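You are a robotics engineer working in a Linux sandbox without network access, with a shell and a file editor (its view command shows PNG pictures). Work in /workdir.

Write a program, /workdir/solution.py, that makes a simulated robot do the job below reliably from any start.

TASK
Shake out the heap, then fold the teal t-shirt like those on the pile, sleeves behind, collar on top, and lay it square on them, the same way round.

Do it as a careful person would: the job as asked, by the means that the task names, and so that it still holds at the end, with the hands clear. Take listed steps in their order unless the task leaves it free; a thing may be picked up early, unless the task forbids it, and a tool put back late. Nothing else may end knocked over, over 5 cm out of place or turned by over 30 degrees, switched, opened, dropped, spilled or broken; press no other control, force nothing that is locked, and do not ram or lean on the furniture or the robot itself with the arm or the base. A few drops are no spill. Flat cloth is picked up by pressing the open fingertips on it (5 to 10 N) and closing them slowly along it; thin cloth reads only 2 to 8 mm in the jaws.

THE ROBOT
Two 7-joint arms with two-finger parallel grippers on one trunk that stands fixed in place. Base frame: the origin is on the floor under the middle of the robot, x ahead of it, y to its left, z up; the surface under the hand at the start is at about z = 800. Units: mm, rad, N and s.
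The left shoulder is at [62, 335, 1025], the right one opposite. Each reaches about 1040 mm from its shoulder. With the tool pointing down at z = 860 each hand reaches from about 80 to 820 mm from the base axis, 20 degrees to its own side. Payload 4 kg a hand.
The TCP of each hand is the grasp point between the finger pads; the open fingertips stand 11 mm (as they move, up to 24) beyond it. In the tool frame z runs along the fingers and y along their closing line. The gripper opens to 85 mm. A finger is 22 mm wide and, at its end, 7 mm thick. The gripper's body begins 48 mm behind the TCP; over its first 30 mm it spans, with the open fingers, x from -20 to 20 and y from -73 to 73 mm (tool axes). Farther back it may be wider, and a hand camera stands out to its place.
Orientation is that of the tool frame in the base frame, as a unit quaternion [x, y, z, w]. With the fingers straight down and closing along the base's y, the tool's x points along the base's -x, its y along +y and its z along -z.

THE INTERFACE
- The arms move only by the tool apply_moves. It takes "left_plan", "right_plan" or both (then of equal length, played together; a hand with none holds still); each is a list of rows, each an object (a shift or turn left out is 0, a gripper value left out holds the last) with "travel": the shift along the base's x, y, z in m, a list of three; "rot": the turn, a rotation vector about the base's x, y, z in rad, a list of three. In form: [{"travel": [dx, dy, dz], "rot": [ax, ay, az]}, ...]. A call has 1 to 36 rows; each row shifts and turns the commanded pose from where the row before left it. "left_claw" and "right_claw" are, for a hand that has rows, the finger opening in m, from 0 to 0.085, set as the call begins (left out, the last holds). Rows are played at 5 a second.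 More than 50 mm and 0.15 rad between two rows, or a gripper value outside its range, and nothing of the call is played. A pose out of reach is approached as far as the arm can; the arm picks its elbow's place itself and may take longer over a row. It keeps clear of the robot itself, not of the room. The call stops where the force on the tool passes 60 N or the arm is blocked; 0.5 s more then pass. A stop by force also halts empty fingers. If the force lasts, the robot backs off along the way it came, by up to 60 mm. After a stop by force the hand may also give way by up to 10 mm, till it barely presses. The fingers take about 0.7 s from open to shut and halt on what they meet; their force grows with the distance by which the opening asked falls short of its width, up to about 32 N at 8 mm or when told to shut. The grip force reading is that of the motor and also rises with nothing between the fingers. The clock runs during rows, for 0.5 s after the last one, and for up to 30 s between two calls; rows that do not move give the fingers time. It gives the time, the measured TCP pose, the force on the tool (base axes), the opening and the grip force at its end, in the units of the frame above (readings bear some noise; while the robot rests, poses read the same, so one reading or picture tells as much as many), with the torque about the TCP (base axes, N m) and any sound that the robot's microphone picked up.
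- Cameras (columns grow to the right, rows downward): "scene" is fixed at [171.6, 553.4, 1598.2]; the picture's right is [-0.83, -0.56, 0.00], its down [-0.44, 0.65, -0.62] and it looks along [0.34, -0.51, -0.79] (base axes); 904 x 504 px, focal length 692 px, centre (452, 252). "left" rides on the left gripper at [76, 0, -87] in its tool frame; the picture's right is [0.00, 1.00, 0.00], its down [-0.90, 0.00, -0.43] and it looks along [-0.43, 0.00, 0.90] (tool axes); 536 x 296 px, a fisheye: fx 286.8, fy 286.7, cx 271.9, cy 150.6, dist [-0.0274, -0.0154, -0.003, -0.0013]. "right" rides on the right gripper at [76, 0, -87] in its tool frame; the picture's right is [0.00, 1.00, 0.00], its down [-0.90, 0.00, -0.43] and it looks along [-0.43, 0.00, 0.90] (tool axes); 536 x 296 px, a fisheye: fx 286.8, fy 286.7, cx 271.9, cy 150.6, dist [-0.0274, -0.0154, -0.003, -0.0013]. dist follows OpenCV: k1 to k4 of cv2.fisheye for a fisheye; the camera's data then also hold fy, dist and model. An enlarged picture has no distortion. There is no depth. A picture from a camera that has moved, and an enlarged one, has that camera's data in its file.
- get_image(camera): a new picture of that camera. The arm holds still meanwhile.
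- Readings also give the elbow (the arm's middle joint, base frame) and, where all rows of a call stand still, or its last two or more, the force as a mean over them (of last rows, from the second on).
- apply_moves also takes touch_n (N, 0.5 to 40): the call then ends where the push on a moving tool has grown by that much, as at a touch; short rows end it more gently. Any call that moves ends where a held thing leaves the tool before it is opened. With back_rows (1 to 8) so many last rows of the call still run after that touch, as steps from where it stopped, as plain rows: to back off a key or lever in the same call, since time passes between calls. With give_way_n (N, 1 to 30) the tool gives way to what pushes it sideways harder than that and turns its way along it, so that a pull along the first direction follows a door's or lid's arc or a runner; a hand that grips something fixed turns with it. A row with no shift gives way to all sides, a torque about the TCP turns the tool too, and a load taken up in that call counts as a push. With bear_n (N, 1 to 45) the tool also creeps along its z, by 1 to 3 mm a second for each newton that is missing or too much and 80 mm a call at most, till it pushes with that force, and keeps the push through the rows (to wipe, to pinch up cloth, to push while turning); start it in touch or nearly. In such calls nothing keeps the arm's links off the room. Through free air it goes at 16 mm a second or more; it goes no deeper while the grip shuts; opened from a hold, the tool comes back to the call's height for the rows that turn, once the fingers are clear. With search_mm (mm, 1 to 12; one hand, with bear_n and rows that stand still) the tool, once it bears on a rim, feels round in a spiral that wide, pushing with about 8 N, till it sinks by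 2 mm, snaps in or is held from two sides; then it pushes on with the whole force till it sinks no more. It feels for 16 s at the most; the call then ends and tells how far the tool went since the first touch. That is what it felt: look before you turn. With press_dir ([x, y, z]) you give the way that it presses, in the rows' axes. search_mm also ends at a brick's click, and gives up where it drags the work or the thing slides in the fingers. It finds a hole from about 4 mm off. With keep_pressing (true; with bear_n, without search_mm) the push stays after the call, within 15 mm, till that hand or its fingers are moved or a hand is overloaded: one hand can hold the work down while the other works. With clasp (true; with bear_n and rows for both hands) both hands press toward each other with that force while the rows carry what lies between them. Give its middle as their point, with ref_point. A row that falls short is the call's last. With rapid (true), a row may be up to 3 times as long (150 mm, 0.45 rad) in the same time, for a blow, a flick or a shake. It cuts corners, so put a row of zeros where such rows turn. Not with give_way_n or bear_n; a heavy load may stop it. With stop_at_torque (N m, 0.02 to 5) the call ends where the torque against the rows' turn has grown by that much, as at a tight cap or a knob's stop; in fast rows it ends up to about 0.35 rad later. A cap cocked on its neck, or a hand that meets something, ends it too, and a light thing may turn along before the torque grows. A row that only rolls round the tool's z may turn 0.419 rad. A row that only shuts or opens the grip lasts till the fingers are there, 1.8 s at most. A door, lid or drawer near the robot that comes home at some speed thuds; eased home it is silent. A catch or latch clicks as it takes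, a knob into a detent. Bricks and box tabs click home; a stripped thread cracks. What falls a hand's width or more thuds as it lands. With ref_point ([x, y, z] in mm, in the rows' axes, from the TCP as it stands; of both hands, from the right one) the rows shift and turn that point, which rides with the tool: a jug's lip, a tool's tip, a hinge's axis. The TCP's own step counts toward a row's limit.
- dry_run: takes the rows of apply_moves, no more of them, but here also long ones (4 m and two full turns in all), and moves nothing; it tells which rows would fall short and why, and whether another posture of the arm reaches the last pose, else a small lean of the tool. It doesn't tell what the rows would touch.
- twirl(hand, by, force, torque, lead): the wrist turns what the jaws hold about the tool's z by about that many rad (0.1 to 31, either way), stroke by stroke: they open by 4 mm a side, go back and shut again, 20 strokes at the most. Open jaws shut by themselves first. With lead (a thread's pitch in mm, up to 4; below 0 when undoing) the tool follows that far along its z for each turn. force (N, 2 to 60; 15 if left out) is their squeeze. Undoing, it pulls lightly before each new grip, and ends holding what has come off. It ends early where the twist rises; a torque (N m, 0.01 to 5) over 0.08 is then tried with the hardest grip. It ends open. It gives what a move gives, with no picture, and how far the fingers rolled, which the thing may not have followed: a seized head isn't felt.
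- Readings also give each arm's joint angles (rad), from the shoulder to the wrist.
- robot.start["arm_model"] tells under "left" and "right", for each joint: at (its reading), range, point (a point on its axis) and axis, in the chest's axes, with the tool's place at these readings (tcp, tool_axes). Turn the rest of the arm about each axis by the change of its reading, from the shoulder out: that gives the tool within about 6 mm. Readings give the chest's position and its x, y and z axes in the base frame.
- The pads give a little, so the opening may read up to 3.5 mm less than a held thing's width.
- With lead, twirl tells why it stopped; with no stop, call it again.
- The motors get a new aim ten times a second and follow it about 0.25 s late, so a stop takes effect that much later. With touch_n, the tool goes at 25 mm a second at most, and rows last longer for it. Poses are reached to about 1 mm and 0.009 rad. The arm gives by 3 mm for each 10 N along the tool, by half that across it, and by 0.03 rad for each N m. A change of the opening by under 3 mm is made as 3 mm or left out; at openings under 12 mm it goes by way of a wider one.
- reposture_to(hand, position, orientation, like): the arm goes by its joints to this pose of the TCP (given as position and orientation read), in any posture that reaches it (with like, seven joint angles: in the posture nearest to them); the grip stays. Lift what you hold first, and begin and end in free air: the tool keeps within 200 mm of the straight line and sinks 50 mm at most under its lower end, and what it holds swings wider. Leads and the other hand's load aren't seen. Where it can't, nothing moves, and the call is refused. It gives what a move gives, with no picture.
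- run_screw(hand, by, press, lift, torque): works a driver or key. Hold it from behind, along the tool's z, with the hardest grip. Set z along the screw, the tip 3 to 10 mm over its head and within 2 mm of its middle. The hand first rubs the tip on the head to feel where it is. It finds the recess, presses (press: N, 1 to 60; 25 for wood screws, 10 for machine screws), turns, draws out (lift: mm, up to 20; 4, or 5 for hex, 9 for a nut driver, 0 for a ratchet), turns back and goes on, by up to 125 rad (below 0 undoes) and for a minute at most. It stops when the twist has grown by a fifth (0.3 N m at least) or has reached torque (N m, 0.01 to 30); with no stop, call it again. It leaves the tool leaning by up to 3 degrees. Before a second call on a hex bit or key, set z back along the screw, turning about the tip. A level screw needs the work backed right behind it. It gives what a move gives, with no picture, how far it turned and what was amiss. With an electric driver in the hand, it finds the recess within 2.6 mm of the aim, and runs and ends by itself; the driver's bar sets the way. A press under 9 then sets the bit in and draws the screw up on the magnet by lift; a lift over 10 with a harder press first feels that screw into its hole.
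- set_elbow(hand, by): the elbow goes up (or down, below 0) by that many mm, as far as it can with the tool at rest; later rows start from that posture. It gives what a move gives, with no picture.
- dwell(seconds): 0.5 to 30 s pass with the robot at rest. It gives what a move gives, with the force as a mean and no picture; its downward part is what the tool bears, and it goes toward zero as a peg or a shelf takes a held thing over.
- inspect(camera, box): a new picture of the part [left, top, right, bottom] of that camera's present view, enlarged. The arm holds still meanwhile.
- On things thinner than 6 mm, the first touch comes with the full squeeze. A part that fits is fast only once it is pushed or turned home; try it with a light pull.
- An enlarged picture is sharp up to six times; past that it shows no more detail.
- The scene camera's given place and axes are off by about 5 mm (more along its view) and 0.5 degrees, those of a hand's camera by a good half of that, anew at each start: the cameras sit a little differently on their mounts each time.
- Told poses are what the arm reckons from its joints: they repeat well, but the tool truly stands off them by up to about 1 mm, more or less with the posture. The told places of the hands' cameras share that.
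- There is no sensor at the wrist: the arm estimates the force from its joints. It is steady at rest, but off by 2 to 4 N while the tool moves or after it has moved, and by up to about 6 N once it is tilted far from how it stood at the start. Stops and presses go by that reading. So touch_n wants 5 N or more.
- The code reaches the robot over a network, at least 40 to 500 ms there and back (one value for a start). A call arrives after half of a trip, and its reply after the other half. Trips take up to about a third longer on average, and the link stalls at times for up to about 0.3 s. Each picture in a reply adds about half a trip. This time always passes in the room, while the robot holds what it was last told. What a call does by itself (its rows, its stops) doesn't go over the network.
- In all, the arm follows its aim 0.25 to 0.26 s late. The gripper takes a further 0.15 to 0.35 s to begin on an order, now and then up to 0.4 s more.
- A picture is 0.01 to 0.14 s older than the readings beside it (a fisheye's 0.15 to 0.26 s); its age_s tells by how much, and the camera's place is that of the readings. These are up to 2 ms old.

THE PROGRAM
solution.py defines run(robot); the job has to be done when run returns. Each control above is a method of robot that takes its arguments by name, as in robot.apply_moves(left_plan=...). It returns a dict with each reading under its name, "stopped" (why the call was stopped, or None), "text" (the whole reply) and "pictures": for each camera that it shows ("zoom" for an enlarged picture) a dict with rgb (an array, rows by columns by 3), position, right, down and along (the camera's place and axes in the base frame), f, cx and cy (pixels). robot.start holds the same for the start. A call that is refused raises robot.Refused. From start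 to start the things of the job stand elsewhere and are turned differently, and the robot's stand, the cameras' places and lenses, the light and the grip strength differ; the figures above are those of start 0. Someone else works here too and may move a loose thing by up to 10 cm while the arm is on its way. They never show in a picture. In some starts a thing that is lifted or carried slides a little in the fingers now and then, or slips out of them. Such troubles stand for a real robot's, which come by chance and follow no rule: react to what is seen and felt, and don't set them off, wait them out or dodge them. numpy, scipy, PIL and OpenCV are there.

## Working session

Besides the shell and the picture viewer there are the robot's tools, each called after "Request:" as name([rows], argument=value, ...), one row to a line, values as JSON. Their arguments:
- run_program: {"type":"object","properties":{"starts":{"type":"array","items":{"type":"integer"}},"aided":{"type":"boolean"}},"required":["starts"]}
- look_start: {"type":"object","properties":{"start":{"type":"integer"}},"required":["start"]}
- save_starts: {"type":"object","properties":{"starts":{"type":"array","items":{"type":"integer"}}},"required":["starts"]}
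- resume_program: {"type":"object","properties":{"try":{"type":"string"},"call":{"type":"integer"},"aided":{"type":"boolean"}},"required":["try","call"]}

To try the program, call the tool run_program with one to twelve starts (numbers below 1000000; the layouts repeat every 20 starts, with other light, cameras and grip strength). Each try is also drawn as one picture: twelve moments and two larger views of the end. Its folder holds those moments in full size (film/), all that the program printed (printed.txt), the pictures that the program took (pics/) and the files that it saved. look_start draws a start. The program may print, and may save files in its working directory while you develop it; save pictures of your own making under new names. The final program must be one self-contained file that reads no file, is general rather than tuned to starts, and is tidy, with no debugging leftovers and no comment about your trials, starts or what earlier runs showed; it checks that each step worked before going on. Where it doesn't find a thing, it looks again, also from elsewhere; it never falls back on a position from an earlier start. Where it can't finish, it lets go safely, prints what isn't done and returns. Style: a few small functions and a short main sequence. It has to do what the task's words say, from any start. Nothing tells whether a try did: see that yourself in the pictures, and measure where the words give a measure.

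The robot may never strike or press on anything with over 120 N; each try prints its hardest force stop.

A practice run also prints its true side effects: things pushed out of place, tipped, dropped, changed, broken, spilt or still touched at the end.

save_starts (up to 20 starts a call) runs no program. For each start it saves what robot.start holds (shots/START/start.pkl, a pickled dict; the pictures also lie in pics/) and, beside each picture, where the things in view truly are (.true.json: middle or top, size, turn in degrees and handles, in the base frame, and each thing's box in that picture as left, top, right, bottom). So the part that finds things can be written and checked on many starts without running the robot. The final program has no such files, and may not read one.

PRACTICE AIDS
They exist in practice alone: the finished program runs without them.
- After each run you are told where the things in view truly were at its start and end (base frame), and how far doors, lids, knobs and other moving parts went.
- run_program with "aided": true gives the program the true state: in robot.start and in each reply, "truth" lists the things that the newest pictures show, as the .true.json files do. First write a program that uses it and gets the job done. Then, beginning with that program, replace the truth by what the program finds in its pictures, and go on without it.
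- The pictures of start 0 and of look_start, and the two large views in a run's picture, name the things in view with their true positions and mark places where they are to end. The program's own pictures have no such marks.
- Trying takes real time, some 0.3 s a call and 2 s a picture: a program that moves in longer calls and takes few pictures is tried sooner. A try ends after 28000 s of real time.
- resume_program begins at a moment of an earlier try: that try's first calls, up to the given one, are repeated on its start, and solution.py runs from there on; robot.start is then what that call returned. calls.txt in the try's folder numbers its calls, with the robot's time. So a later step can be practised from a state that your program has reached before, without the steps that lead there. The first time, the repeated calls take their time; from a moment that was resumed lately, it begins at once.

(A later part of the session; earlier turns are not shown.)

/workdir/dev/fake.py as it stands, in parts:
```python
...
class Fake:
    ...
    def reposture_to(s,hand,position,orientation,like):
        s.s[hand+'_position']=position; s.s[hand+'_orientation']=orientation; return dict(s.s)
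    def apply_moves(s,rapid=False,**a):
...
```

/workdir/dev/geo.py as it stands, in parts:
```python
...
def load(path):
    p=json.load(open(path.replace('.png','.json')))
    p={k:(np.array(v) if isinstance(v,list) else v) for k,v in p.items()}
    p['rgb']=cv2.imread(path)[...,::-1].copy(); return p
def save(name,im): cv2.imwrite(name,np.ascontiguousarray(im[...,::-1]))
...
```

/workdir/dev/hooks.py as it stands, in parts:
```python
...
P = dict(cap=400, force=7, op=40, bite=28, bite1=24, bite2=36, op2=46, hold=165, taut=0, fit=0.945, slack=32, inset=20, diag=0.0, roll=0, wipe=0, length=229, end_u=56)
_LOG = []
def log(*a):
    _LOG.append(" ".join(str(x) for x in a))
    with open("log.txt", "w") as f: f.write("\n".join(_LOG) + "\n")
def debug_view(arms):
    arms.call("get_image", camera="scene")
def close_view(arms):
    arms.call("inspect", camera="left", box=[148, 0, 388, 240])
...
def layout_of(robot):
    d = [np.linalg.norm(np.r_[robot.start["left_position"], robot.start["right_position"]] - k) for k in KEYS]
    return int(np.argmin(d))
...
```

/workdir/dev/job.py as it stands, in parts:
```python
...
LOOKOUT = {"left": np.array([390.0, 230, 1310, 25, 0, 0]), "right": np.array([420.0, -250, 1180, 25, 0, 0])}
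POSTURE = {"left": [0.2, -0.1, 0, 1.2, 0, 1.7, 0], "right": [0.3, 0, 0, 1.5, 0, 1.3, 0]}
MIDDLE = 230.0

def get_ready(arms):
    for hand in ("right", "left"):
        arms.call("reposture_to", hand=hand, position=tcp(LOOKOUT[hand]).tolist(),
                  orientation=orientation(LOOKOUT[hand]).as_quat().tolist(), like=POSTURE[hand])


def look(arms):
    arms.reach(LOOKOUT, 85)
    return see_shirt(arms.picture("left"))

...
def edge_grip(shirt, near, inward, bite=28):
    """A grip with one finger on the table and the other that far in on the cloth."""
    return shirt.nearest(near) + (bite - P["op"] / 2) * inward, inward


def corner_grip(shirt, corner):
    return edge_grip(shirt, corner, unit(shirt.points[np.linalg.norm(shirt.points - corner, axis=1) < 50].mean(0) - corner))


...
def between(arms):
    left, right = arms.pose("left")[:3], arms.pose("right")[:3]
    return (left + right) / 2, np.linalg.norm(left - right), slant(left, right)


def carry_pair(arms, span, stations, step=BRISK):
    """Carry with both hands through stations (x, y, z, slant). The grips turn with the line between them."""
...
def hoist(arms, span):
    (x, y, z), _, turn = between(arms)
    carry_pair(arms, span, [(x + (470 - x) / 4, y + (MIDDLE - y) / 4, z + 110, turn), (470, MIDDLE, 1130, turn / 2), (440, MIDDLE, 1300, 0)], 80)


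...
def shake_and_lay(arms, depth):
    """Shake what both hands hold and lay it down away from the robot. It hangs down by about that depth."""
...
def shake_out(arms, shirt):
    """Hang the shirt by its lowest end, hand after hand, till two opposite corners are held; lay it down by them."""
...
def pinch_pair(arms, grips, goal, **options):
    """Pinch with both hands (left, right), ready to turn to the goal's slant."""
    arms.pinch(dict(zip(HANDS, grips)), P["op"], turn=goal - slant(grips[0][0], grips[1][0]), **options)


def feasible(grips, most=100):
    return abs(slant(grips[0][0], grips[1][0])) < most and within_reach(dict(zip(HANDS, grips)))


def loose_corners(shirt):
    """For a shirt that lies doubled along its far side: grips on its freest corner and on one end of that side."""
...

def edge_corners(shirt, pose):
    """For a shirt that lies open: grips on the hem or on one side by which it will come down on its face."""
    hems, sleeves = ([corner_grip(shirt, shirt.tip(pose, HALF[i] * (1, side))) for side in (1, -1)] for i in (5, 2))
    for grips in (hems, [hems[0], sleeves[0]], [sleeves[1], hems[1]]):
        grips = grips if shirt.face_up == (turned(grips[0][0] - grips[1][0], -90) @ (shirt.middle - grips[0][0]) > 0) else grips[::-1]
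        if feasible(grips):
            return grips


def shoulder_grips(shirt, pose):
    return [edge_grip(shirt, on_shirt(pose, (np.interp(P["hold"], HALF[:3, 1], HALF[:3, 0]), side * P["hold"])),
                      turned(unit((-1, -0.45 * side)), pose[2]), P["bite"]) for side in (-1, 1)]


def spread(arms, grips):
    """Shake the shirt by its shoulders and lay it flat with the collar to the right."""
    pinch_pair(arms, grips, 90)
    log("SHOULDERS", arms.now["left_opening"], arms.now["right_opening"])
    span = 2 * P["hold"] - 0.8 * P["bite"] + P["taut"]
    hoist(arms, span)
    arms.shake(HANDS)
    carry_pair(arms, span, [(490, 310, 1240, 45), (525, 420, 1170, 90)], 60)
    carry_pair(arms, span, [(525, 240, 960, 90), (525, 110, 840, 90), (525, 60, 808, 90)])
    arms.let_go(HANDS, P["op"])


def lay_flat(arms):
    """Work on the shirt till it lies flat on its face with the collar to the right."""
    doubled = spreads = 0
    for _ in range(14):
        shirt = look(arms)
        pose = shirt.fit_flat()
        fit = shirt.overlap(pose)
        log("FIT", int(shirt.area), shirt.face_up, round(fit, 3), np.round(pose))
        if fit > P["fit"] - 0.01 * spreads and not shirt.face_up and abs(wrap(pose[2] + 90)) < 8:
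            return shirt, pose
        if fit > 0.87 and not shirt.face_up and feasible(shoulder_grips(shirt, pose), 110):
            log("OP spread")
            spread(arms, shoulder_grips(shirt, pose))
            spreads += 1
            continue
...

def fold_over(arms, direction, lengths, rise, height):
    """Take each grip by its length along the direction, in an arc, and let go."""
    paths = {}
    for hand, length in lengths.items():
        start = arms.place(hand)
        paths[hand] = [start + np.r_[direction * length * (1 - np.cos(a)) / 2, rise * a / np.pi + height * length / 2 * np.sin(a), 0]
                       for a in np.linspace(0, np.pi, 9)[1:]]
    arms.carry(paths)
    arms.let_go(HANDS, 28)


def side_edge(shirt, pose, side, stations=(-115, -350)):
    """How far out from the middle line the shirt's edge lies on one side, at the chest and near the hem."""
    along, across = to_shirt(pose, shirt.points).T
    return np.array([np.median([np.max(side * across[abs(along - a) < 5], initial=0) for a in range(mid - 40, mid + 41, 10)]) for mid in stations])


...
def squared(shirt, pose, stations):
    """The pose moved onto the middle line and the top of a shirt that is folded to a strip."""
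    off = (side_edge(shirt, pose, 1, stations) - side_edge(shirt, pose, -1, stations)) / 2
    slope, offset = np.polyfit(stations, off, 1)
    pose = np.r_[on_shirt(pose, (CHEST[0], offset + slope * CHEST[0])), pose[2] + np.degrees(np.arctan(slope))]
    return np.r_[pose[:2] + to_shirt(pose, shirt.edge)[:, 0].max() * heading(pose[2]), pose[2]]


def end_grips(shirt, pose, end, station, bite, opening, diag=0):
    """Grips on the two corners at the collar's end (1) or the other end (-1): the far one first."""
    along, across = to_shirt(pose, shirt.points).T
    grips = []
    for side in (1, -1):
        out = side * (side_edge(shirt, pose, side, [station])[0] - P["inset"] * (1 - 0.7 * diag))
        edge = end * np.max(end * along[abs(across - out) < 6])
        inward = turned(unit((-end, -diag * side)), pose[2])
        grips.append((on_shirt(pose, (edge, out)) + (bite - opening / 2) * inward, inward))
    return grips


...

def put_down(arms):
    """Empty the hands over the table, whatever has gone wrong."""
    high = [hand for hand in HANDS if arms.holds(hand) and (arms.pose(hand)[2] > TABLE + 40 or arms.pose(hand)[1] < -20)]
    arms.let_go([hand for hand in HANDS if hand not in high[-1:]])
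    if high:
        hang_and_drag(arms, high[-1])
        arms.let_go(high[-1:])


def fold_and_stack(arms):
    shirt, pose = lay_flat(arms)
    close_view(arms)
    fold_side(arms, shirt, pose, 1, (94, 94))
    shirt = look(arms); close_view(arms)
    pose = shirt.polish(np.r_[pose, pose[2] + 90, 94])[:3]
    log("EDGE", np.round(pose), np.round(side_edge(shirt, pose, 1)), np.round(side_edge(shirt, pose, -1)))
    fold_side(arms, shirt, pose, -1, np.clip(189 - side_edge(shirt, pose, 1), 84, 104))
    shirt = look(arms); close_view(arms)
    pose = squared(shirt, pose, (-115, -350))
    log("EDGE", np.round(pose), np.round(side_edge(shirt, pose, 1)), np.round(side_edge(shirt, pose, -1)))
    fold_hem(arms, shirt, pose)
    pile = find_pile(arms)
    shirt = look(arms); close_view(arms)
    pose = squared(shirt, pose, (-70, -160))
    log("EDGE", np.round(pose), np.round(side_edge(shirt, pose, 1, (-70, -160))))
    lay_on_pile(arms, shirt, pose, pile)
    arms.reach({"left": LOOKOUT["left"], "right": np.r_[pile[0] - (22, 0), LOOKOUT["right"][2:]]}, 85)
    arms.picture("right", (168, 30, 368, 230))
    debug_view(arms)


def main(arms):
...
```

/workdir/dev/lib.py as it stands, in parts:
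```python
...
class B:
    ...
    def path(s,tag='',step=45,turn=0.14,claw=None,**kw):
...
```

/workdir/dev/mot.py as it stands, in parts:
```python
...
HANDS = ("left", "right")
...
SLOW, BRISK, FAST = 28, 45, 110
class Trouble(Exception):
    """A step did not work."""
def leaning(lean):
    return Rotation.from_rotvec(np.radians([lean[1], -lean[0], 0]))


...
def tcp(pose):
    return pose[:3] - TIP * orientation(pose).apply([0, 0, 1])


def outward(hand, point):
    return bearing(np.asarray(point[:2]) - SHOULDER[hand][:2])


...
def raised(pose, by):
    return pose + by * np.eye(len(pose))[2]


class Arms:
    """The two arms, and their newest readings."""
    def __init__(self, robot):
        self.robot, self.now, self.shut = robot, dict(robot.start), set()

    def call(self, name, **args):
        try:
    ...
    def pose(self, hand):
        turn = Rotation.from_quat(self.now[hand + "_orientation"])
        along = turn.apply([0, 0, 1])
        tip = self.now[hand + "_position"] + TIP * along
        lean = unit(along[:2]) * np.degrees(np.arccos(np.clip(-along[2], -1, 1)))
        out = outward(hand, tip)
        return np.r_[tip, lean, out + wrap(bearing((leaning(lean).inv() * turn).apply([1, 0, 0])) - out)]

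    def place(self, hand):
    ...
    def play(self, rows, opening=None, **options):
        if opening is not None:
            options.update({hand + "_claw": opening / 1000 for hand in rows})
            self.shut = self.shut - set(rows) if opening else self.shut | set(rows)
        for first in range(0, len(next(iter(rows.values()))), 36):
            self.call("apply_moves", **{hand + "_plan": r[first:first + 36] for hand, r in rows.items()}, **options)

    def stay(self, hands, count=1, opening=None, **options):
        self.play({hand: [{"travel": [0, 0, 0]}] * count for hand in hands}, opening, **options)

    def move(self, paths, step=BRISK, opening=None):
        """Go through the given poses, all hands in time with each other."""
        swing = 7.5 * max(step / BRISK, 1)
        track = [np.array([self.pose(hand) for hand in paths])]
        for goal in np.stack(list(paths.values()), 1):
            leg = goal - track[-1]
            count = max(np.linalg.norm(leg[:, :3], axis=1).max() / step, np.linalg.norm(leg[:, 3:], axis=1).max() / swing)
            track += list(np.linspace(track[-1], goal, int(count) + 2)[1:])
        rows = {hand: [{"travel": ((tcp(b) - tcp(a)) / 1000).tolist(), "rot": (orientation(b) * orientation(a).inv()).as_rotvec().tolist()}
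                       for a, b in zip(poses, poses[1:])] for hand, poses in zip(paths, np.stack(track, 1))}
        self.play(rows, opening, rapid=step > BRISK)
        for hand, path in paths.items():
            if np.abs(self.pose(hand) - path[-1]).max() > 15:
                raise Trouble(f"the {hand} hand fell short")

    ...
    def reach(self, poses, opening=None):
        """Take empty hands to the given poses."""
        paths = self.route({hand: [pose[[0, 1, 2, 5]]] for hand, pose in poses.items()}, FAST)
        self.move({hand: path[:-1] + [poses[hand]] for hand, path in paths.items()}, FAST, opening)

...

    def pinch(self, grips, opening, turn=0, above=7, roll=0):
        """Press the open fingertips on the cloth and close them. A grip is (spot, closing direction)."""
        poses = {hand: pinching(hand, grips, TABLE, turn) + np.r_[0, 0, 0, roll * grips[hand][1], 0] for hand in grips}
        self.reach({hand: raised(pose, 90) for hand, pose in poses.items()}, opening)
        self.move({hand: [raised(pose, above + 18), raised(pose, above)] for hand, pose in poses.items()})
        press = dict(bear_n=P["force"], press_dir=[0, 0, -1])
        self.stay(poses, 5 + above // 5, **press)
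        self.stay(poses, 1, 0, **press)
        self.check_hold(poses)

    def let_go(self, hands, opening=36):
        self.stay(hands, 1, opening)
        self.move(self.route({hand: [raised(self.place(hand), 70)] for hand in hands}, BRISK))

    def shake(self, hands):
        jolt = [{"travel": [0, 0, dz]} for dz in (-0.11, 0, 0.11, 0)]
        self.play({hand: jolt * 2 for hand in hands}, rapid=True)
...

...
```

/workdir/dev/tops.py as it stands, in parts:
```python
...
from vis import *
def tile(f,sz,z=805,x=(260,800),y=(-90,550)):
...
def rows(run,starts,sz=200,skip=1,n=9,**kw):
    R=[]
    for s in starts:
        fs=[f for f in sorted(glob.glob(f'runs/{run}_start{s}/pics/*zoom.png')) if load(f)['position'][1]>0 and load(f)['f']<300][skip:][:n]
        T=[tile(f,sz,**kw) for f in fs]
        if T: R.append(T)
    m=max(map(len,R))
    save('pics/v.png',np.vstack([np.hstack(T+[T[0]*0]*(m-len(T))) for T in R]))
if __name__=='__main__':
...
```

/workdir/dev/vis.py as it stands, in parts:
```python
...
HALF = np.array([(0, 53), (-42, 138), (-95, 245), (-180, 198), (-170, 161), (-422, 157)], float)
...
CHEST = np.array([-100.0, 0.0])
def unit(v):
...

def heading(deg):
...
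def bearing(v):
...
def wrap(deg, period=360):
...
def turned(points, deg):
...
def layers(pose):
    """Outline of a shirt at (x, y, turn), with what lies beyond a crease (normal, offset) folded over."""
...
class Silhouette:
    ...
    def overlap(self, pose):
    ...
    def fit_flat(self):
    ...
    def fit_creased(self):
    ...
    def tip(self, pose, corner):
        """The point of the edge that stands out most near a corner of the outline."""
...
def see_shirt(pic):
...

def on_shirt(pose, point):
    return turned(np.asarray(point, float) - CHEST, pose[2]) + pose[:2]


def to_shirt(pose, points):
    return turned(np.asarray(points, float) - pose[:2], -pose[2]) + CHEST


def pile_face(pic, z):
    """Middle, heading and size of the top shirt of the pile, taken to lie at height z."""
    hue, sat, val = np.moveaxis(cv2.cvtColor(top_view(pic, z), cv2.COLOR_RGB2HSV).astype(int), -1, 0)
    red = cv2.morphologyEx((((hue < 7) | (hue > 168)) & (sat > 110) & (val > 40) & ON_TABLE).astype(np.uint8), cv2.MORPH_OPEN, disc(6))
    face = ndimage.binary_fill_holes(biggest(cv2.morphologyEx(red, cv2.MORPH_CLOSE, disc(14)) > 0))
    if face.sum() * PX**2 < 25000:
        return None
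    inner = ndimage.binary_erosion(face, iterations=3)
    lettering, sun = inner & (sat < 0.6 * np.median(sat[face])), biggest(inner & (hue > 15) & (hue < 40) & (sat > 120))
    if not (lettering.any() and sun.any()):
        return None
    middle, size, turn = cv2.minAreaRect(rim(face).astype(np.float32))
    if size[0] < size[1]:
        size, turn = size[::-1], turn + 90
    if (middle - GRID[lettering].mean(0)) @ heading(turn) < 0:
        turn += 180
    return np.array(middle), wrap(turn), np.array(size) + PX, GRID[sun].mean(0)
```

```bash
cd /workdir && cp dev/job.py dev/job010.py && python3 - <<'E'
import re
m=open('dev/mot.py').read()
m=m.replace('''        self.robot, self.now, self.shut = robot, dict(robot.start), set()
''','''        self.robot, self.now, self.shut = robot, dict(robot.start), set()
        self.yaw = dict.fromkeys(HANDS, 0.0)
''')
m=m.replace('''        out = outward(hand, tip)
        return np.r_[tip, lean, out + wrap(bearing((leaning(lean).inv() * turn).apply([1, 0, 0])) - out)]
''','''        return np.r_[tip, lean, self.yaw[hand] + wrap(bearing((leaning(lean).inv() * turn).apply([1, 0, 0])) - self.yaw[hand])]
''')
m=m.replace('''        self.play(rows, opening, rapid=step > BRISK)
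''','''        self.yaw.update({hand: (self.yaw[hand] + path[-1][5]) / 2 for hand, path in paths.items()})
        self.play(rows, opening, rapid=step > BRISK)
        self.yaw.update({hand: self.pose(hand)[5] for hand in paths})
''')
m=m.replace('''    def pinch(self, grips, opening, turn=0, above=7, roll=0):''','''    def pinch(self, grips, opening, turn=0, above=7, roll=0, force=7, steps=1, follow=0):''')
m=m.replace('''        press = dict(bear_n=P["force"], press_dir=[0, 0, -1])
        self.stay(poses, 5 + above // 5, **press)
        self.stay(poses, 1, 0, **press)
''','''        press = dict(bear_n=force, press_dir=[0, 0, -1])
        self.stay(poses, 5 + above // 5, **press)
        for left in np.linspace(opening, 0, steps + 1)[1:-1]:
            self.play({hand: [{"travel": [0, 0, 0]}, {"travel": np.r_[follow * opening / (steps - 1) / 2000 * grips[hand][1], 0].tolist()}] + [{"travel": [0, 0, 0]}] * 2 for hand in poses}, left, **press)
        self.stay(poses, 1, 0, **press)
''')
open('dev/mot.py','w').write(m)

j=open('dev/job.py').read()
j=j.replace('''def get_ready(arms):
    for hand in ("right", "left"):
        arms.call("reposture_to", hand=hand, position=tcp(LOOKOUT[hand]).tolist(),
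                  orientation=orientation(LOOKOUT[hand]).as_quat().tolist(), like=POSTURE[hand])


def look(arms):
    arms.reach(LOOKOUT, 85)
''','''def unwind(arms):
    """Bring an arm that is not in its usual posture to its lookout in that posture."""
    for hand in ("right", "left"):
        if np.abs(np.subtract(arms.now[hand + "_joint angles"], POSTURE[hand])).max() > 1.0:
            arms.call("reposture_to", hand=hand, position=tcp(LOOKOUT[hand]).tolist(),
                      orientation=orientation(LOOKOUT[hand]).as_quat().tolist(), like=POSTURE[hand])
            arms.yaw[hand] = 0.0


def look(arms):
    arms.reach(LOOKOUT, 85)
    unwind(arms)
''')
j=j.replace("    get_ready(arms)\n","    unwind(arms)\n")
j=j.replace('POSTURE = {"left": [0.2, -0.1, 0, 1.2, 0, 1.7, 0], "right": [0.3, 0, 0, 1.5, 0, 1.3, 0]}','POSTURE = {"left": [0.2, -0.1, -0.2, 1.1, 0.1, 1.7, -0.4], "right": [0.1, -0.2, -0.2, 1.6, 0.1, 1.3, -0.3]}')
a=j.index('def edge_corners'); b=j.index('def fold_over')
j=j[:a]+'''def edge_corners(shirt, pose):
    """For a shirt that lies open: grips on the hem or on one side by which it will come down on its face."""
    hems, sleeves = ([corner_grip(shirt, shirt.tip(pose, HALF[i] * (1, side))) for side in (1, -1)] for i in (5, 2))
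    for grips in (hems, [hems[0], sleeves[0]], [sleeves[1], hems[1]]):
        grips = grips if shirt.face_up == (turned(grips[0][0] - grips[1][0], -90) @ (shirt.middle - grips[0][0]) > 0) else grips[::-1]
        if feasible(grips):
            return grips


def hem_corners(shirt, pose):
    """For a shirt with one crease: grips on the corners of the hem, if both lie bare."""
    corners = [HALF[5] * (1, side) for side in (1, -1)]
    if all(bare(pose, corner + (20, 0)) for corner in corners):
        grips = sorted((corner_grip(shirt, shirt.tip(pose, corner)) for corner in corners), key=lambda grip: -grip[0][1])
        return grips if feasible(grips) else None


def shoulders(shirt, pose):
    """Grips on the shoulders, as far out as they lie bare, and the span between them."""
    grips, span = [], -0.8 * P["bite"]
    for side in (-1, 1):
        inward = unit((-1, -0.45 * side))
        spots = [np.array([np.interp(out, HALF[:3, 1], HALF[:3, 0]), side * out]) for out in range(P["hold"], 100, -10)]
        spots = [spot for spot in spots if bare(pose, spot) and bare(pose, spot + P["bite"] * inward)]
        if not spots:
            return None
        grips.append(edge_grip(shirt, on_shirt(pose, spots[0]), turned(inward, pose[2]), P["bite"]))
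        span += abs(spots[0][1])
    if feasible(grips, 110) and (len(pose) == 3 or crease_distance(pose, (0, 0)) < 0):
        return grips, span


def spread(arms, grips, span):
    """Shake the shirt by its shoulders and lay it flat with the collar to the right."""
    pinch_pair(arms, grips, 90)
    log("SHOULDERS", round(span), arms.now["left_opening"], arms.now["right_opening"])
    hoist(arms, span)
    arms.shake(HANDS)
    carry_pair(arms, span, [(490, 310, 1240, 45), (525, 420, 1170, 90)], 60)
    carry_pair(arms, span, [(525, 240, 960, 90), (525, 110, 840, 90), (525, 60, 808, 90)])
    arms.let_go(HANDS, P["op"])


def plan_opening(shirt, pose, doubled):
    """The shoulders to spread the shirt by, or else two corners to hang it by."""
    fit = shirt.overlap(pose)
    if fit > 0.87:
        return None if shirt.face_up else shoulders(shirt, pose), edge_corners(shirt, pose)
    creased = shirt.fit_creased()
    log("CREASED", round(shirt.overlap(creased), 3), np.round(creased))
    if shirt.overlap(creased) > 0.92 and (shoulders(shirt, creased) or hem_corners(shirt, creased)):
        return shoulders(shirt, creased), hem_corners(shirt, creased)
    return None, edge_corners(shirt, pose) if fit > 0.8 else loose_corners(shirt) if doubled and shirt.area > 60000 else None


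def lay_flat(arms):
    """Work on the shirt till it lies flat on its face with the collar to the right."""
    doubled, spreads = False, 0
    for _ in range(14):
        shirt = look(arms)
        pose = shirt.fit_flat()
        fit = shirt.overlap(pose)
        log("FIT", int(shirt.area), shirt.face_up, round(fit, 3), np.round(pose))
        if fit > P["fit"] - 0.01 * spreads and not shirt.face_up and abs(wrap(pose[2] + 90)) < 8:
            return shirt, pose
        hold, corners = plan_opening(shirt, pose, doubled)
        if hold:
            log("OP spread")
            spread(arms, *hold)
            spreads += 1
        elif corners:
            log("OP corners", np.round([g[0] for g in corners]).tolist())
            pinch_pair(arms, corners, 0)
            shake_and_lay(arms, 450)
        else:
            log("OP shake_out")
            shake_out(arms, shirt)
        doubled = not (hold or corners)
    raise Trouble("the shirt will not lie flat")


'''+j[b:]
a=j.index('def end_grips'); b=j.index('def put_down')
j=j[:a]+'''def end_grips(shirt, pose, end, station, inside):
    """Grips on the two corners at the collar's end (1) or the other end (-1): the far one first."""
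    along, across = to_shirt(pose, shirt.points).T
    grips = []
    for side in (1, -1):
        out = side * (side_edge(shirt, pose, side, [station])[0] - P["inset"])
        edge = end * np.max(end * along[abs(across - out) < 6])
        grips.append((on_shirt(pose, (edge - end * inside, out)), -end * heading(pose[2])))
    return grips


def fold_hem(arms, shirt, pose):
    arms.pinch(dict(zip(HANDS, end_grips(shirt, pose, -1, -350, P["bite"] - P["op"] / 2))), P["op"])
    total = np.ptp(to_shirt(pose, shirt.edge)[:, 0])
    goal = total - 2 * P["length"] - 61
    lengths = {hand: goal - to_shirt(pose, arms.pose(hand)[:2])[0] for hand in HANDS}
    log("HEM", round(total), np.round(list(lengths.values())), arms.now["left_opening"], arms.now["right_opening"])
    fold_over(arms, heading(pose[2]), lengths, 16, 0.65)


def pick_bundle(arms, pose):
    for v in P["picks"]:
        shirt = look(arms); close_view(arms)
        pose = squared(shirt, pose, (-70, -160))
        log("EDGE", np.round(pose), np.round(side_edge(shirt, pose, 1, (-70, -160))))
        grips = end_grips(shirt, pose, 1, -70, v["inside"])[::-1]
        try: arms.pinch(dict(zip(HANDS, grips)), v["opening"], turn=-90, above=20, roll=v["roll"], force=v["force"], steps=v["steps"], follow=v["follow"])
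        except Trouble as why: log("PICK failed", why)
        log("PICK", v, arms.now["left_opening"], arms.now["right_opening"])
        low = {hand: arms.pose(hand) for hand in HANDS}
        arms.move({hand: [low[hand] + np.r_[-30 * heading(pose[2]), 75, 0, 0, 0]] for hand in HANDS})
        truth = [t for hand in HANDS for t in arms.call("get_image", camera=hand).get("truth", []) if "teal" in t["name"]]
        log("LIFTED", truth[0]["neck"][2], round(arms.pose("left")[2]), arms.now["left_opening"], arms.now["right_opening"])
        if truth[0]["neck"][2] > 842:
            held = [spot + v["opening"] * (0.25 + 0.25 * v["follow"]) * inward for spot, inward in grips]
            return np.ptp(to_shirt(pose, shirt.edge)[:, 0]), np.linalg.norm(held[0] - held[1]), -to_shirt(pose, np.mean(held, 0))[0]
        arms.move({hand: [low[hand] + np.r_[-25 * heading(pose[2]), 10, 0, 0, 0]] for hand in HANDS})
        arms.let_go(HANDS)
    raise RuntimeError("no pick")


def lay_on_pile(arms, length, span, reach, pile):
    centre, turn, top = pile
    log("BUNDLE", round(length), round(span), round(reach))
    (x, y, z), _, now = between(arms)
    at = lambda ahead, up: (*(centre + ahead * heading(turn)), top + up, turn)
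    carry_pair(arms, span, [(x - 20, y + 80, z + 110, now), (x - 40, y + 90, z + 220, now)])
    debug_view(arms)
    hang, end = length - reach + 15, length / 2 - reach
    carry_pair(arms, span, [(440, 60, top + hang + 70, turn), at(-length / 2 - 10, hang + 50)])
    debug_view(arms)
    carry_pair(arms, span, [at(end - (1 - share) * hang, 30 + height * (hang - 30)) for share, height in ((0, 1), (0.35, 0.78), (0.7, 0.45), (0.92, 0.15), (1, 0))], SLOW)
    arms.stay(HANDS, 6, bear_n=4, press_dir=[0, 0, -1])
    debug_view(arms)
    arms.move({hand: [raised(arms.pose(hand), 8)] for hand in HANDS})
    arms.stay(HANDS, 1, P["release"])
    if P["wipe"]:
        arms.move({hand: [arms.pose(hand) + np.r_[P["wipe"] * heading(turn), 0, 0, 0, 0]] for hand in HANDS}, 12)
    arms.let_go(HANDS, P["release"])


'''+j[b:]
j=j.replace('''    shirt = look(arms); close_view(arms)
    pose = squared(shirt, pose, (-70, -160))
    log("EDGE", np.round(pose), np.round(side_edge(shirt, pose, 1, (-70, -160))))
    lay_on_pile(arms, shirt, pose, pile)
''','''    lay_on_pile(arms, *pick_bundle(arms, pose), pile)
''')
open('dev/job.py','w').write(j)

v=open('dev/vis.py').read()
v=v.replace('''def pile_face(''','''def crease_distance(pose, point):
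    return (on_shirt(pose, point) - pose[:2]) @ heading(pose[3]) - pose[4]


def bare(pose, point):
    """Whether a point of the shirt lies well clear of what is folded over or under."""
    if len(pose) == 3:
        return True
    beyond = crease_distance(pose, point)
    other = layers(pose)[int(beyond < 0)].astype(np.float32)
    return len(other) < 3 or cv2.pointPolygonTest(other, on_shirt(pose, point).tolist(), True) < -16


def pile_face(''')
v=v.replace('''def on_shirt(pose, point):
    return turned(np.asarray(point, float) - CHEST, pose[2]) + pose[:2]
''','''def on_shirt(pose, point):
    """Where a point of the outline lies on the table."""
    where = turned(np.asarray(point, float) - CHEST, pose[2]) + pose[:2]
    if len(pose) == 3:
        return where
    return where - 2 * max(crease_distance(pose, point), 0) * heading(pose[3])
''')
v=v.replace("return (on_shirt(pose, point) - pose[:2]) @ heading(pose[3]) - pose[4]","return turned(point - CHEST, pose[2]) @ heading(pose[3]) - pose[4]")
open('dev/vis.py','w').write(v)

open('dev/e7.py','w').write('''
PICKS=[dict(zip(("opening","inside","roll","force","steps","follow"),v)) for v in [(62,26,0,7,1,0),(70,30,10,7,1,0),(80,35,0,7,1,0),(56,24,14,7,1,0),(70,30,10,10,3,0),(56,24,0,10,3,1)]]
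def run(robot):
    k=ORDER.index(layout_of(robot))
    P.update(cap=390, picks=(PICKS*2)[k%6:k%6+4], **[dict(release=50,wipe=0),dict(release=50,wipe=50),dict(release=30,wipe=30)][(k+k//6)%3])
    log(k,P)
    try: main(Arms(robot))
    except Exception: log(traceback.format_exc())
ORDER=[1,0,2,3,4,5,11,6,13,7,8,14]
''')
E
cat dev/vis.py dev/mot.py dev/job.py dev/hooks.py dev/e7.py > solution.py
cat > dev/t5.py <<'E'
import sys,glob,os,json,time; sys.path.insert(0,'dev'); sys.path.insert(0,'.')
from geo import load,save
from fake import Fake
from solution import *
import solution
solution.log=lambda *a: solution._LOG.append("")
solution.P["cap"]=1e9
from tops import tile
T=[]
for n in sys.argv[2:]:
    s_,i=n.split(':'); f=f'runs/{sys.argv[1]}_start{s_}/pics/{i}_zoom.png'
    s=see_shirt(load(f)); pose=s.fit_flat(); flat=s.overlap(pose); fit=s.overlap(s.fit_creased())
    hold,corners=plan_opening(s,pose,True)
    v=tile(f,280,x=(260,860)); sc=280/640
    q=lambda p:(int((550-p[1])*sc),int((860-p[0])*sc))
    g=hold[0] if hold else corners or []
    for (p,d),c in zip(g,[(255,0,0),(255,255,255)]): cv2.line(v,q(p-20*d),q(p+20*d),c,2)
    arms=Arms(Fake(1)); unwind(arms); msg=''
    try:
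        if hold: spread(arms,*hold); msg=f'S{hold[1]:.0f}'
        elif corners: pinch_pair(arms,g,0); shake_and_lay(arms,450); msg='C'
        look(arms)
    except Trouble as e: msg=str(e)
    cv2.putText(v,f'{fit:.2f} {flat:.2f} {int(s.face_up)} {msg}',(3,255),0,0.45,(255,255,255),1); T.append(v)
while len(T)%7: T.append(T[0]*0)
save('pics/v.png',np.vstack([np.hstack(T[i:i+7]) for i in range(0,len(T),7)]))
E
sed -i "s/s.s\[hand+'_position'\]=position; s.s\[hand+'_orientation'\]=orientation;/s.s[hand+'_position']=position; s.s[hand+'_orientation']=orientation; s.s[hand+'_joint angles']=like;/" dev/fake.py
python3 dev/t5.py 010 1:074 0:074 2:072 3:072 4:072 5:073 11:072 6:074 13:072 7:074 8:075 14:074 2:090 8:093 3:107 4:107 6:148 7:161 14:153 1:092 0:092 5:091 11:090 11:107 13:151 13:167 14:169 1:109 8:110 5:108 0:109 2:107 8:127 1:133 7:177
python3 - <<'E'
import pickle,numpy as np
for k in range(20):
    s=pickle.load(open(f'/workdir/shots/{k}/start.pkl','rb')); print(k,np.round(s['left_joint angles'],1),np.round(s['right_joint angles'],1))
E
```

```text
0 [ 0.3  0.3  0.8  1.4 -0.2  1.6 -2.7] [ 0.6  0.3 -0.2  1.5  0.   1.3  2.4]
1 [ 2.1 -0.7  1.3  1.6  0.7  1.7  2.4] [ 0.8  0.3  0.   1.3 -0.   1.6  2.4]
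2 [-0.6  0.2 -0.7  1.4  0.1  1.5  3. ] [ 0.4  0.4 -0.3  1.1  0.1  1.6  2.5]
3 [-0.8  0.5 -1.5  1.5  0.5  1.6  2.5] [ 0.7  0.2 -0.   1.2  0.   1.7  2.4]
4 [ 0.1  0.   0.3  1.5 -0.   1.6 -3. ] [ 0.7  0.3 -0.   1.3  0.   1.6  2.4]
5 [ 0.5  0.4  1.   1.3 -0.3  1.6 -2.7] [ 0.8  0.3  0.   1.3 -0.   1.5  2.4]
6 [ 0.5  0.3  1.1  1.5 -0.3  1.5 -2.6] [ 0.7  0.2  0.   1.2 -0.   1.7  2.4]
7 [ 0.5  0.3  1.1  1.5 -0.3  1.5 -2.5] [ 0.8  0.3 -0.   1.3  0.   1.5  2.4]
8 [ 0.5  0.3  1.   1.6 -0.2  1.5 -2.6] [ 0.7  0.3 -0.   1.5  0.   1.3  2.4]
9 [ 0.2 -0.   0.   1.5  0.   1.7  3. ] [ 0.8  0.3  0.   1.3 -0.   1.5  2.4]
10 [-1.   0.6 -1.8  1.4  0.6  1.8  2.5] [ 0.8  0.3 -0.   1.2  0.   1.6  2.4]
11 [ 0.5  0.3  1.1  1.5 -0.3  1.5 -2.6] [ 0.7  0.3 -0.1  1.5  0.   1.3  2.4]
12 [ 0.7  0.2  1.1  1.5 -0.2  1.5 -2.8] [ 0.8  0.3 -0.   1.2  0.   1.6  2.3]
13 [ 2.1 -0.6  1.4  1.5  0.6  1.7  2.5] [ 0.3  0.4 -0.3  1.3  0.1  1.5  2.5]
14 [ 0.5  0.4  1.   1.5 -0.3  1.5 -2.6] [ 0.7  0.2  0.   1.2 -0.   1.6  2.4]
15 [ 1.1  0.3  1.5  1.5 -0.3  1.6 -2.8] [ 0.8  0.3 -0.   1.2  0.   1.7  2.4]
16 [ 0.6  0.5  1.3  1.5 -0.5  1.5 -2.5] [ 0.6  0.3 -0.2  1.4  0.1  1.4  2.4]
17 [ 1.9 -0.3  1.3  1.6  0.3  1.7  2.6] [ 0.8  0.3 -0.   1.2  0.   1.7  2.4]
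18 [ 2.  -0.4  1.6  1.4  0.4  1.7  2.8] [ 0.4  0.4 -0.3  1.3  0.1  1.4  2.5]
19 [ 1.8 -0.4  1.4  1.5  0.4  1.7  2.8] [ 0.8  0.2  0.1  1.2 -0.   1.7  2.4]
```

View /workdir/pics/v.png

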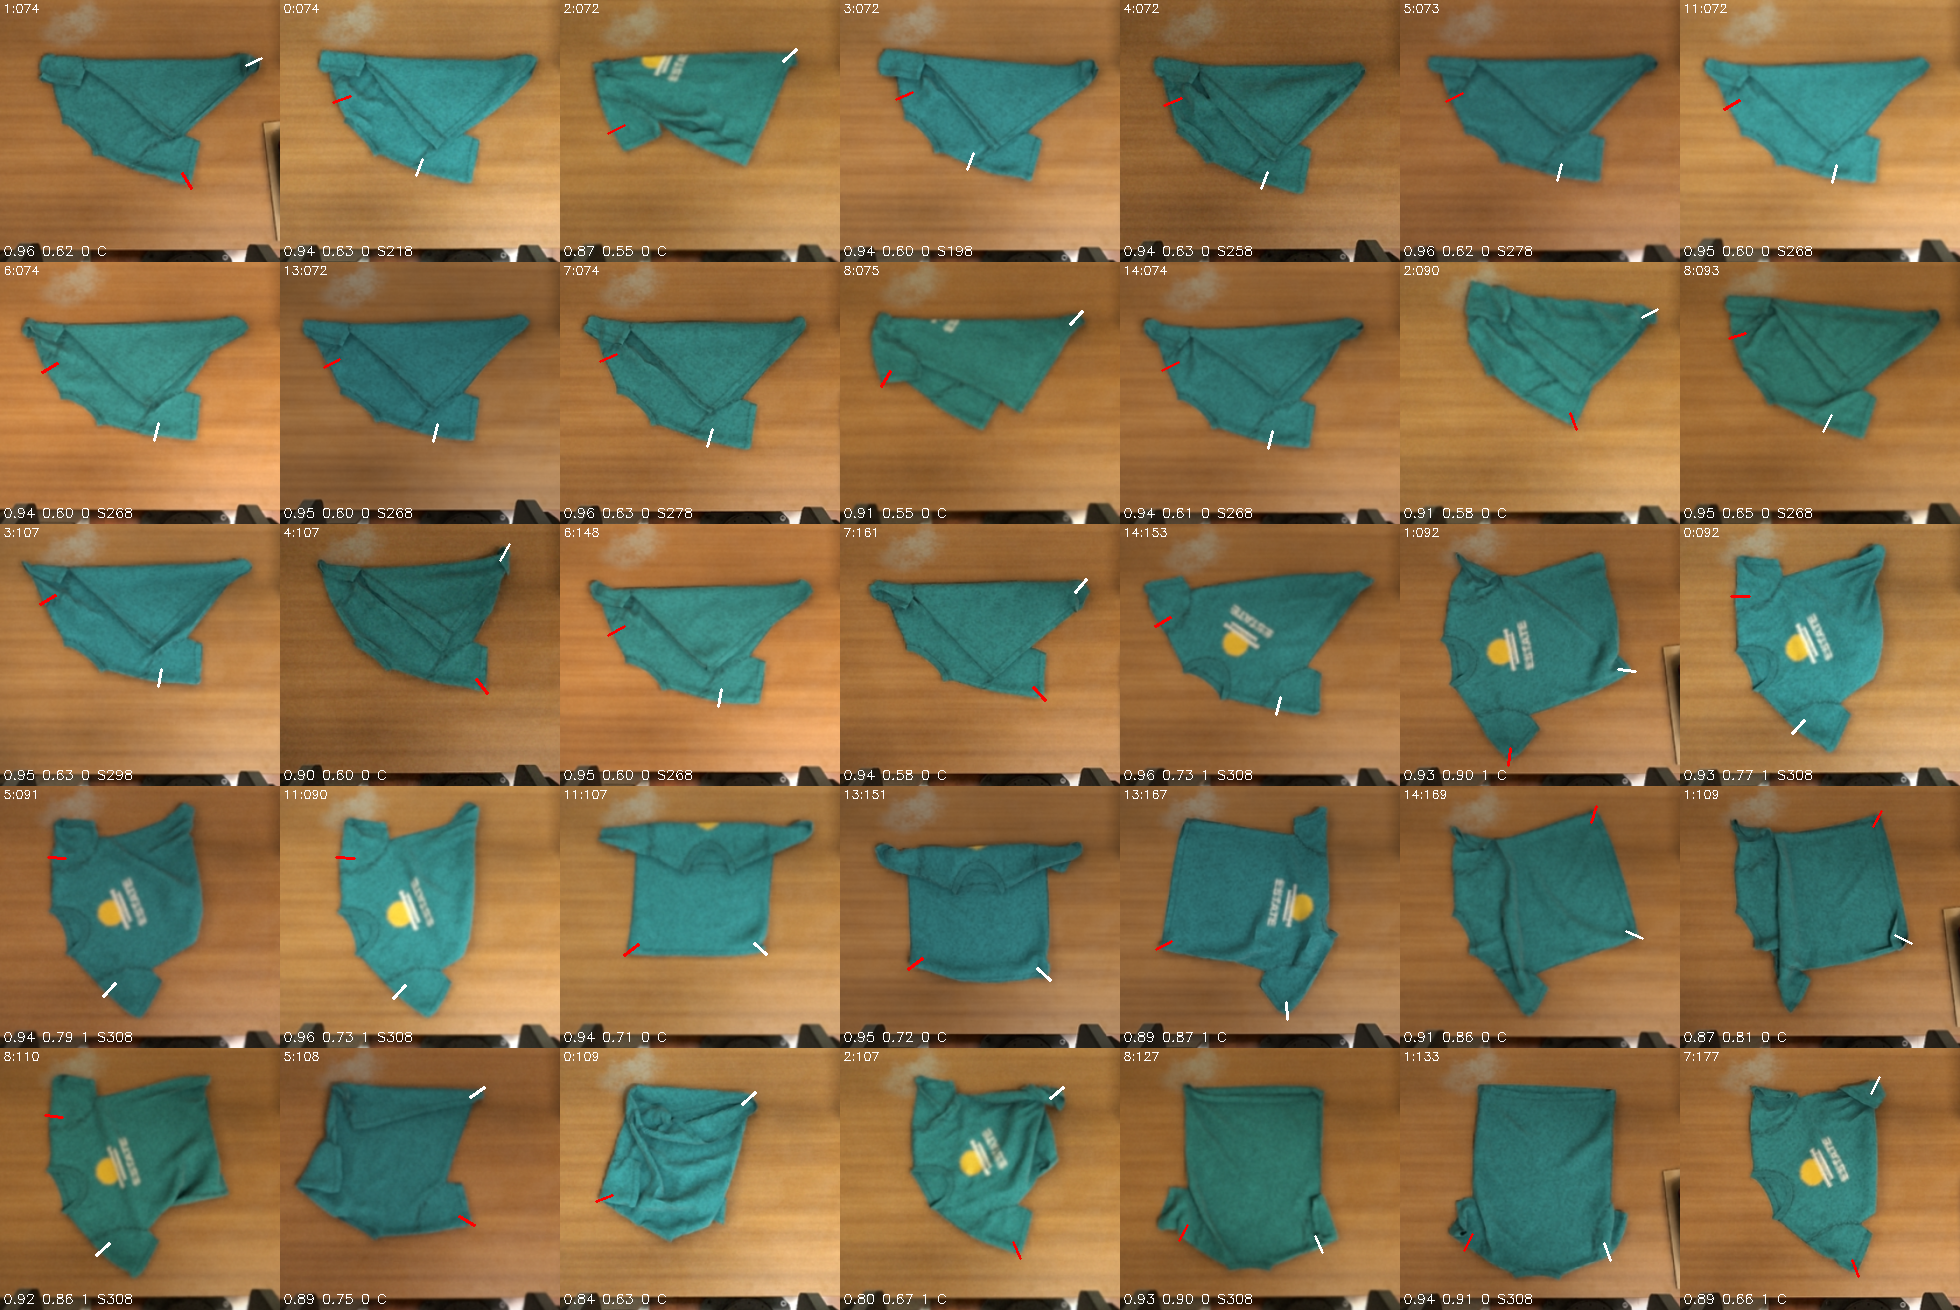

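```bash
cd /workdir && sed -i 's/range(P\["hold"\], 100, -10)/range(P["hold"], 80, -10)/' dev/job.py && sed -i 's/, True) < -16/, True) < -12/' dev/vis.py && cat dev/vis.py dev/mot.py dev/job.py dev/hooks.py dev/e7.py > solution.py && cat > dev/t4.py <<'E'
import sys,glob,os; sys.path.insert(0,'dev'); sys.path.insert(0,'.')
from geo import load,save
from fake import Fake
from solution import *
import solution
def lg(*a):
    solution._LOG.append("")
    if a and not str(a[0]).startswith(('#',' ')): print(*a)
solution.log=lg
P["cap"]=1e9
ld=lambda n: see_shirt(load(f'runs/010_start1/pics/{n}_zoom.png'))
for n in ('074',): s=ld(n); print(plan_opening(s,s.fit_flat(),True))
class F(Fake):
    pic='191'
    def inspect(s,camera,box): return dict(s.s,pictures={'zoom':load(f'runs/010_start1/pics/{s.pic}_zoom.png')})
    def get_image(s,camera): return dict(s.s,truth=[dict(name='teal',neck=[0,0,s.z],own_corners=0,lies_open=0,top_z=0,corners=0)])
r=F(1); arms=Arms(r); unwind(arms)
s=ld('148'); pose=s.fit_flat()
s=ld('173'); pose=squared(s,pose,(-115,-350)); fold_hem(arms,s,pose); print(arms.pose('left'))
for i,v in enumerate(PICKS):
    P.update(picks=[v],release=50,wipe=50); r.z=860
    for c in ((455,-168),(455,-320)): lay_on_pile(arms,*pick_bundle(arms,pose),(np.array(c),7,840)); print(np.round(arms.pose('left')),np.round(arms.pose('right')))
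r.z=800
try: pick_bundle(arms,pose)
except RuntimeError as e: print(e)
E
python3 dev/t4.py
```

```text
CREASED 0.959 [607. 290. 136.  -0. 117.]
(([(array([629.00120065, 408.58428732]), array([ 0.37515008, -0.92696409])), (array([469.54062281, 199.32810788]), array([ 0.94257785, -0.33398652]))], np.float64(247.6)), None)
HEM 432 [335. 340.] 2.5 2.5
[ 5.92761216e+02  6.73788562e+01  8.93000000e+02  0.00000000e+00
 -0.00000000e+00 -7.17146205e-01]
EDGE [515.  98. 270.] [101.  99.]
PICK {'opening': 62, 'inside': 26, 'roll': 0, 'force': 7, 'steps': 1, 'follow': 0} 2.5 2.5
LIFTED 860 900 2.5 2.5
BUNDLE 216 162 54
[549. -75. 948.   3.  -3. -86.] [ 569. -236.  948.    0.   -0.  -86.]
EDGE [515.  98. 270.] [101.  99.]
PICK {'opening': 62, 'inside': 26, 'roll': 0, 'force': 7, 'steps': 1, 'follow': 0} 2.5 2.5
LIFTED 860 900 2.5 2.5
BUNDLE 216 162 54
[ 549. -227.  948.   12.  -14.  -86.] [ 569. -388.  948.    0.   -0.  -86.]
EDGE [515.  98. 270.] [101.  99.]
PICK {'opening': 70, 'inside': 30, 'roll': 10, 'force': 7, 'steps': 1, 'follow': 0} 2.5 2.5
LIFTED 860 900 2.5 2.5
BUNDLE 216 162 60
[543. -75. 948.   3.  -3. -86.] [ 563. -236.  948.    0.   -0.  -86.]
EDGE [515.  98. 270.] [101.  99.]
PICK {'opening': 70, 'inside': 30, 'roll': 10, 'force': 7, 'steps': 1, 'follow': 0} 2.5 2.5
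LIFTED 860 900 2.5 2.5
BUNDLE 216 162 60
[ 543. -227.  948.   10.  -12.  -86.] [ 563. -388.  948.    0.   -0.  -86.]
EDGE [515.  98. 270.] [101.  99.]
PICK {'opening': 80, 'inside': 35, 'roll': 0, 'force': 7, 'steps': 1, 'follow': 0} 2.5 2.5
LIFTED 860 900 2.5 2.5
BUNDLE 216 162 67
[535. -76. 948.   3.  -3. -86.] [ 555. -237.  948.    0.   -0.  -86.]
EDGE [515.  98. 270.] [101.  99.]
PICK {'opening': 80, 'inside': 35, 'roll': 0, 'force': 7, 'steps': 1, 'follow': 0} 2.5 2.5
LIFTED 860 900 2.5 2.5
BUNDLE 216 162 67
[ 535. -228.  948.   10.  -12.  -86.] [ 555. -389.  948.    0.   -0.  -86.]
EDGE [515.  98. 270.] [101.  99.]
PICK {'opening': 56, 'inside': 24, 'roll': 14, 'force': 7, 'steps': 1, 'follow': 0} 2.5 2.5
LIFTED 860 900 2.5 2.5
BUNDLE 216 162 50
[552. -74. 948.   3.  -3. -86.] [ 572. -235.  948.    0.   -0.  -86.]
EDGE [515.  98. 270.] [101.  99.]
PICK {'opening': 56, 'inside': 24, 'roll': 14, 'force': 7, 'steps': 1, 'follow': 0} 2.5 2.5
LIFTED 860 900 2.5 2.5
BUNDLE 216 162 50
[ 552. -226.  948.   12.  -14.  -86.] [ 572. -387.  948.    0.   -0.  -86.]
EDGE [515.  98. 270.] [101.  99.]
PICK {'opening': 70, 'inside': 30, 'roll': 10, 'force': 10, 'steps': 3, 'follow': 0} 2.5 2.5
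LIFTED 860 900 2.5 2.5
BUNDLE 216 162 60
[543. -75. 948.   3.  -3. -86.] [ 563. -236.  948.    0.   -0.  -86.]
EDGE [515.  98. 270.] [101.  99.]
PICK {'opening': 70, 'inside': 30, 'roll': 10, 'force': 10, 'steps': 3, 'follow': 0} 2.5 2.5
LIFTED 860 900 2.5 2.5
BUNDLE 216 162 60
[ 543. -227.  948.   10.  -12.  -86.] [ 563. -388.  948.    0.   -0.  -86.]
EDGE [515.  98. 270.] [101.  99.]
PICK {'opening': 56, 'inside': 24, 'roll': 0, 'force': 10, 'steps': 3, 'follow': 1} 2.5 2.5
LIFTED 860 900 2.5 2.5
BUNDLE 216 162 64
[538. -76. 948.   3.  -3. -86.] [ 558. -237.  948.    0.   -0.  -86.]
EDGE [515.  98. 270.] [101.  99.]
PICK {'opening': 56, 'inside': 24, 'roll': 0, 'force': 10, 'steps': 3, 'follow': 1} 2.5 2.5
LIFTED 860 900 2.5 2.5
BUNDLE 216 162 64
[ 538. -228.  948.   10.  -12.  -86.] [ 558. -389.  948.    0.   -0.  -86.]
EDGE [515.  98. 270.] [101.  99.]
PICK {'opening': 56, 'inside': 24, 'roll': 0, 'force': 10, 'steps': 3, 'follow': 1} 2.5 2.5
LIFTED 800 900 2.5 2.5
no pick
```

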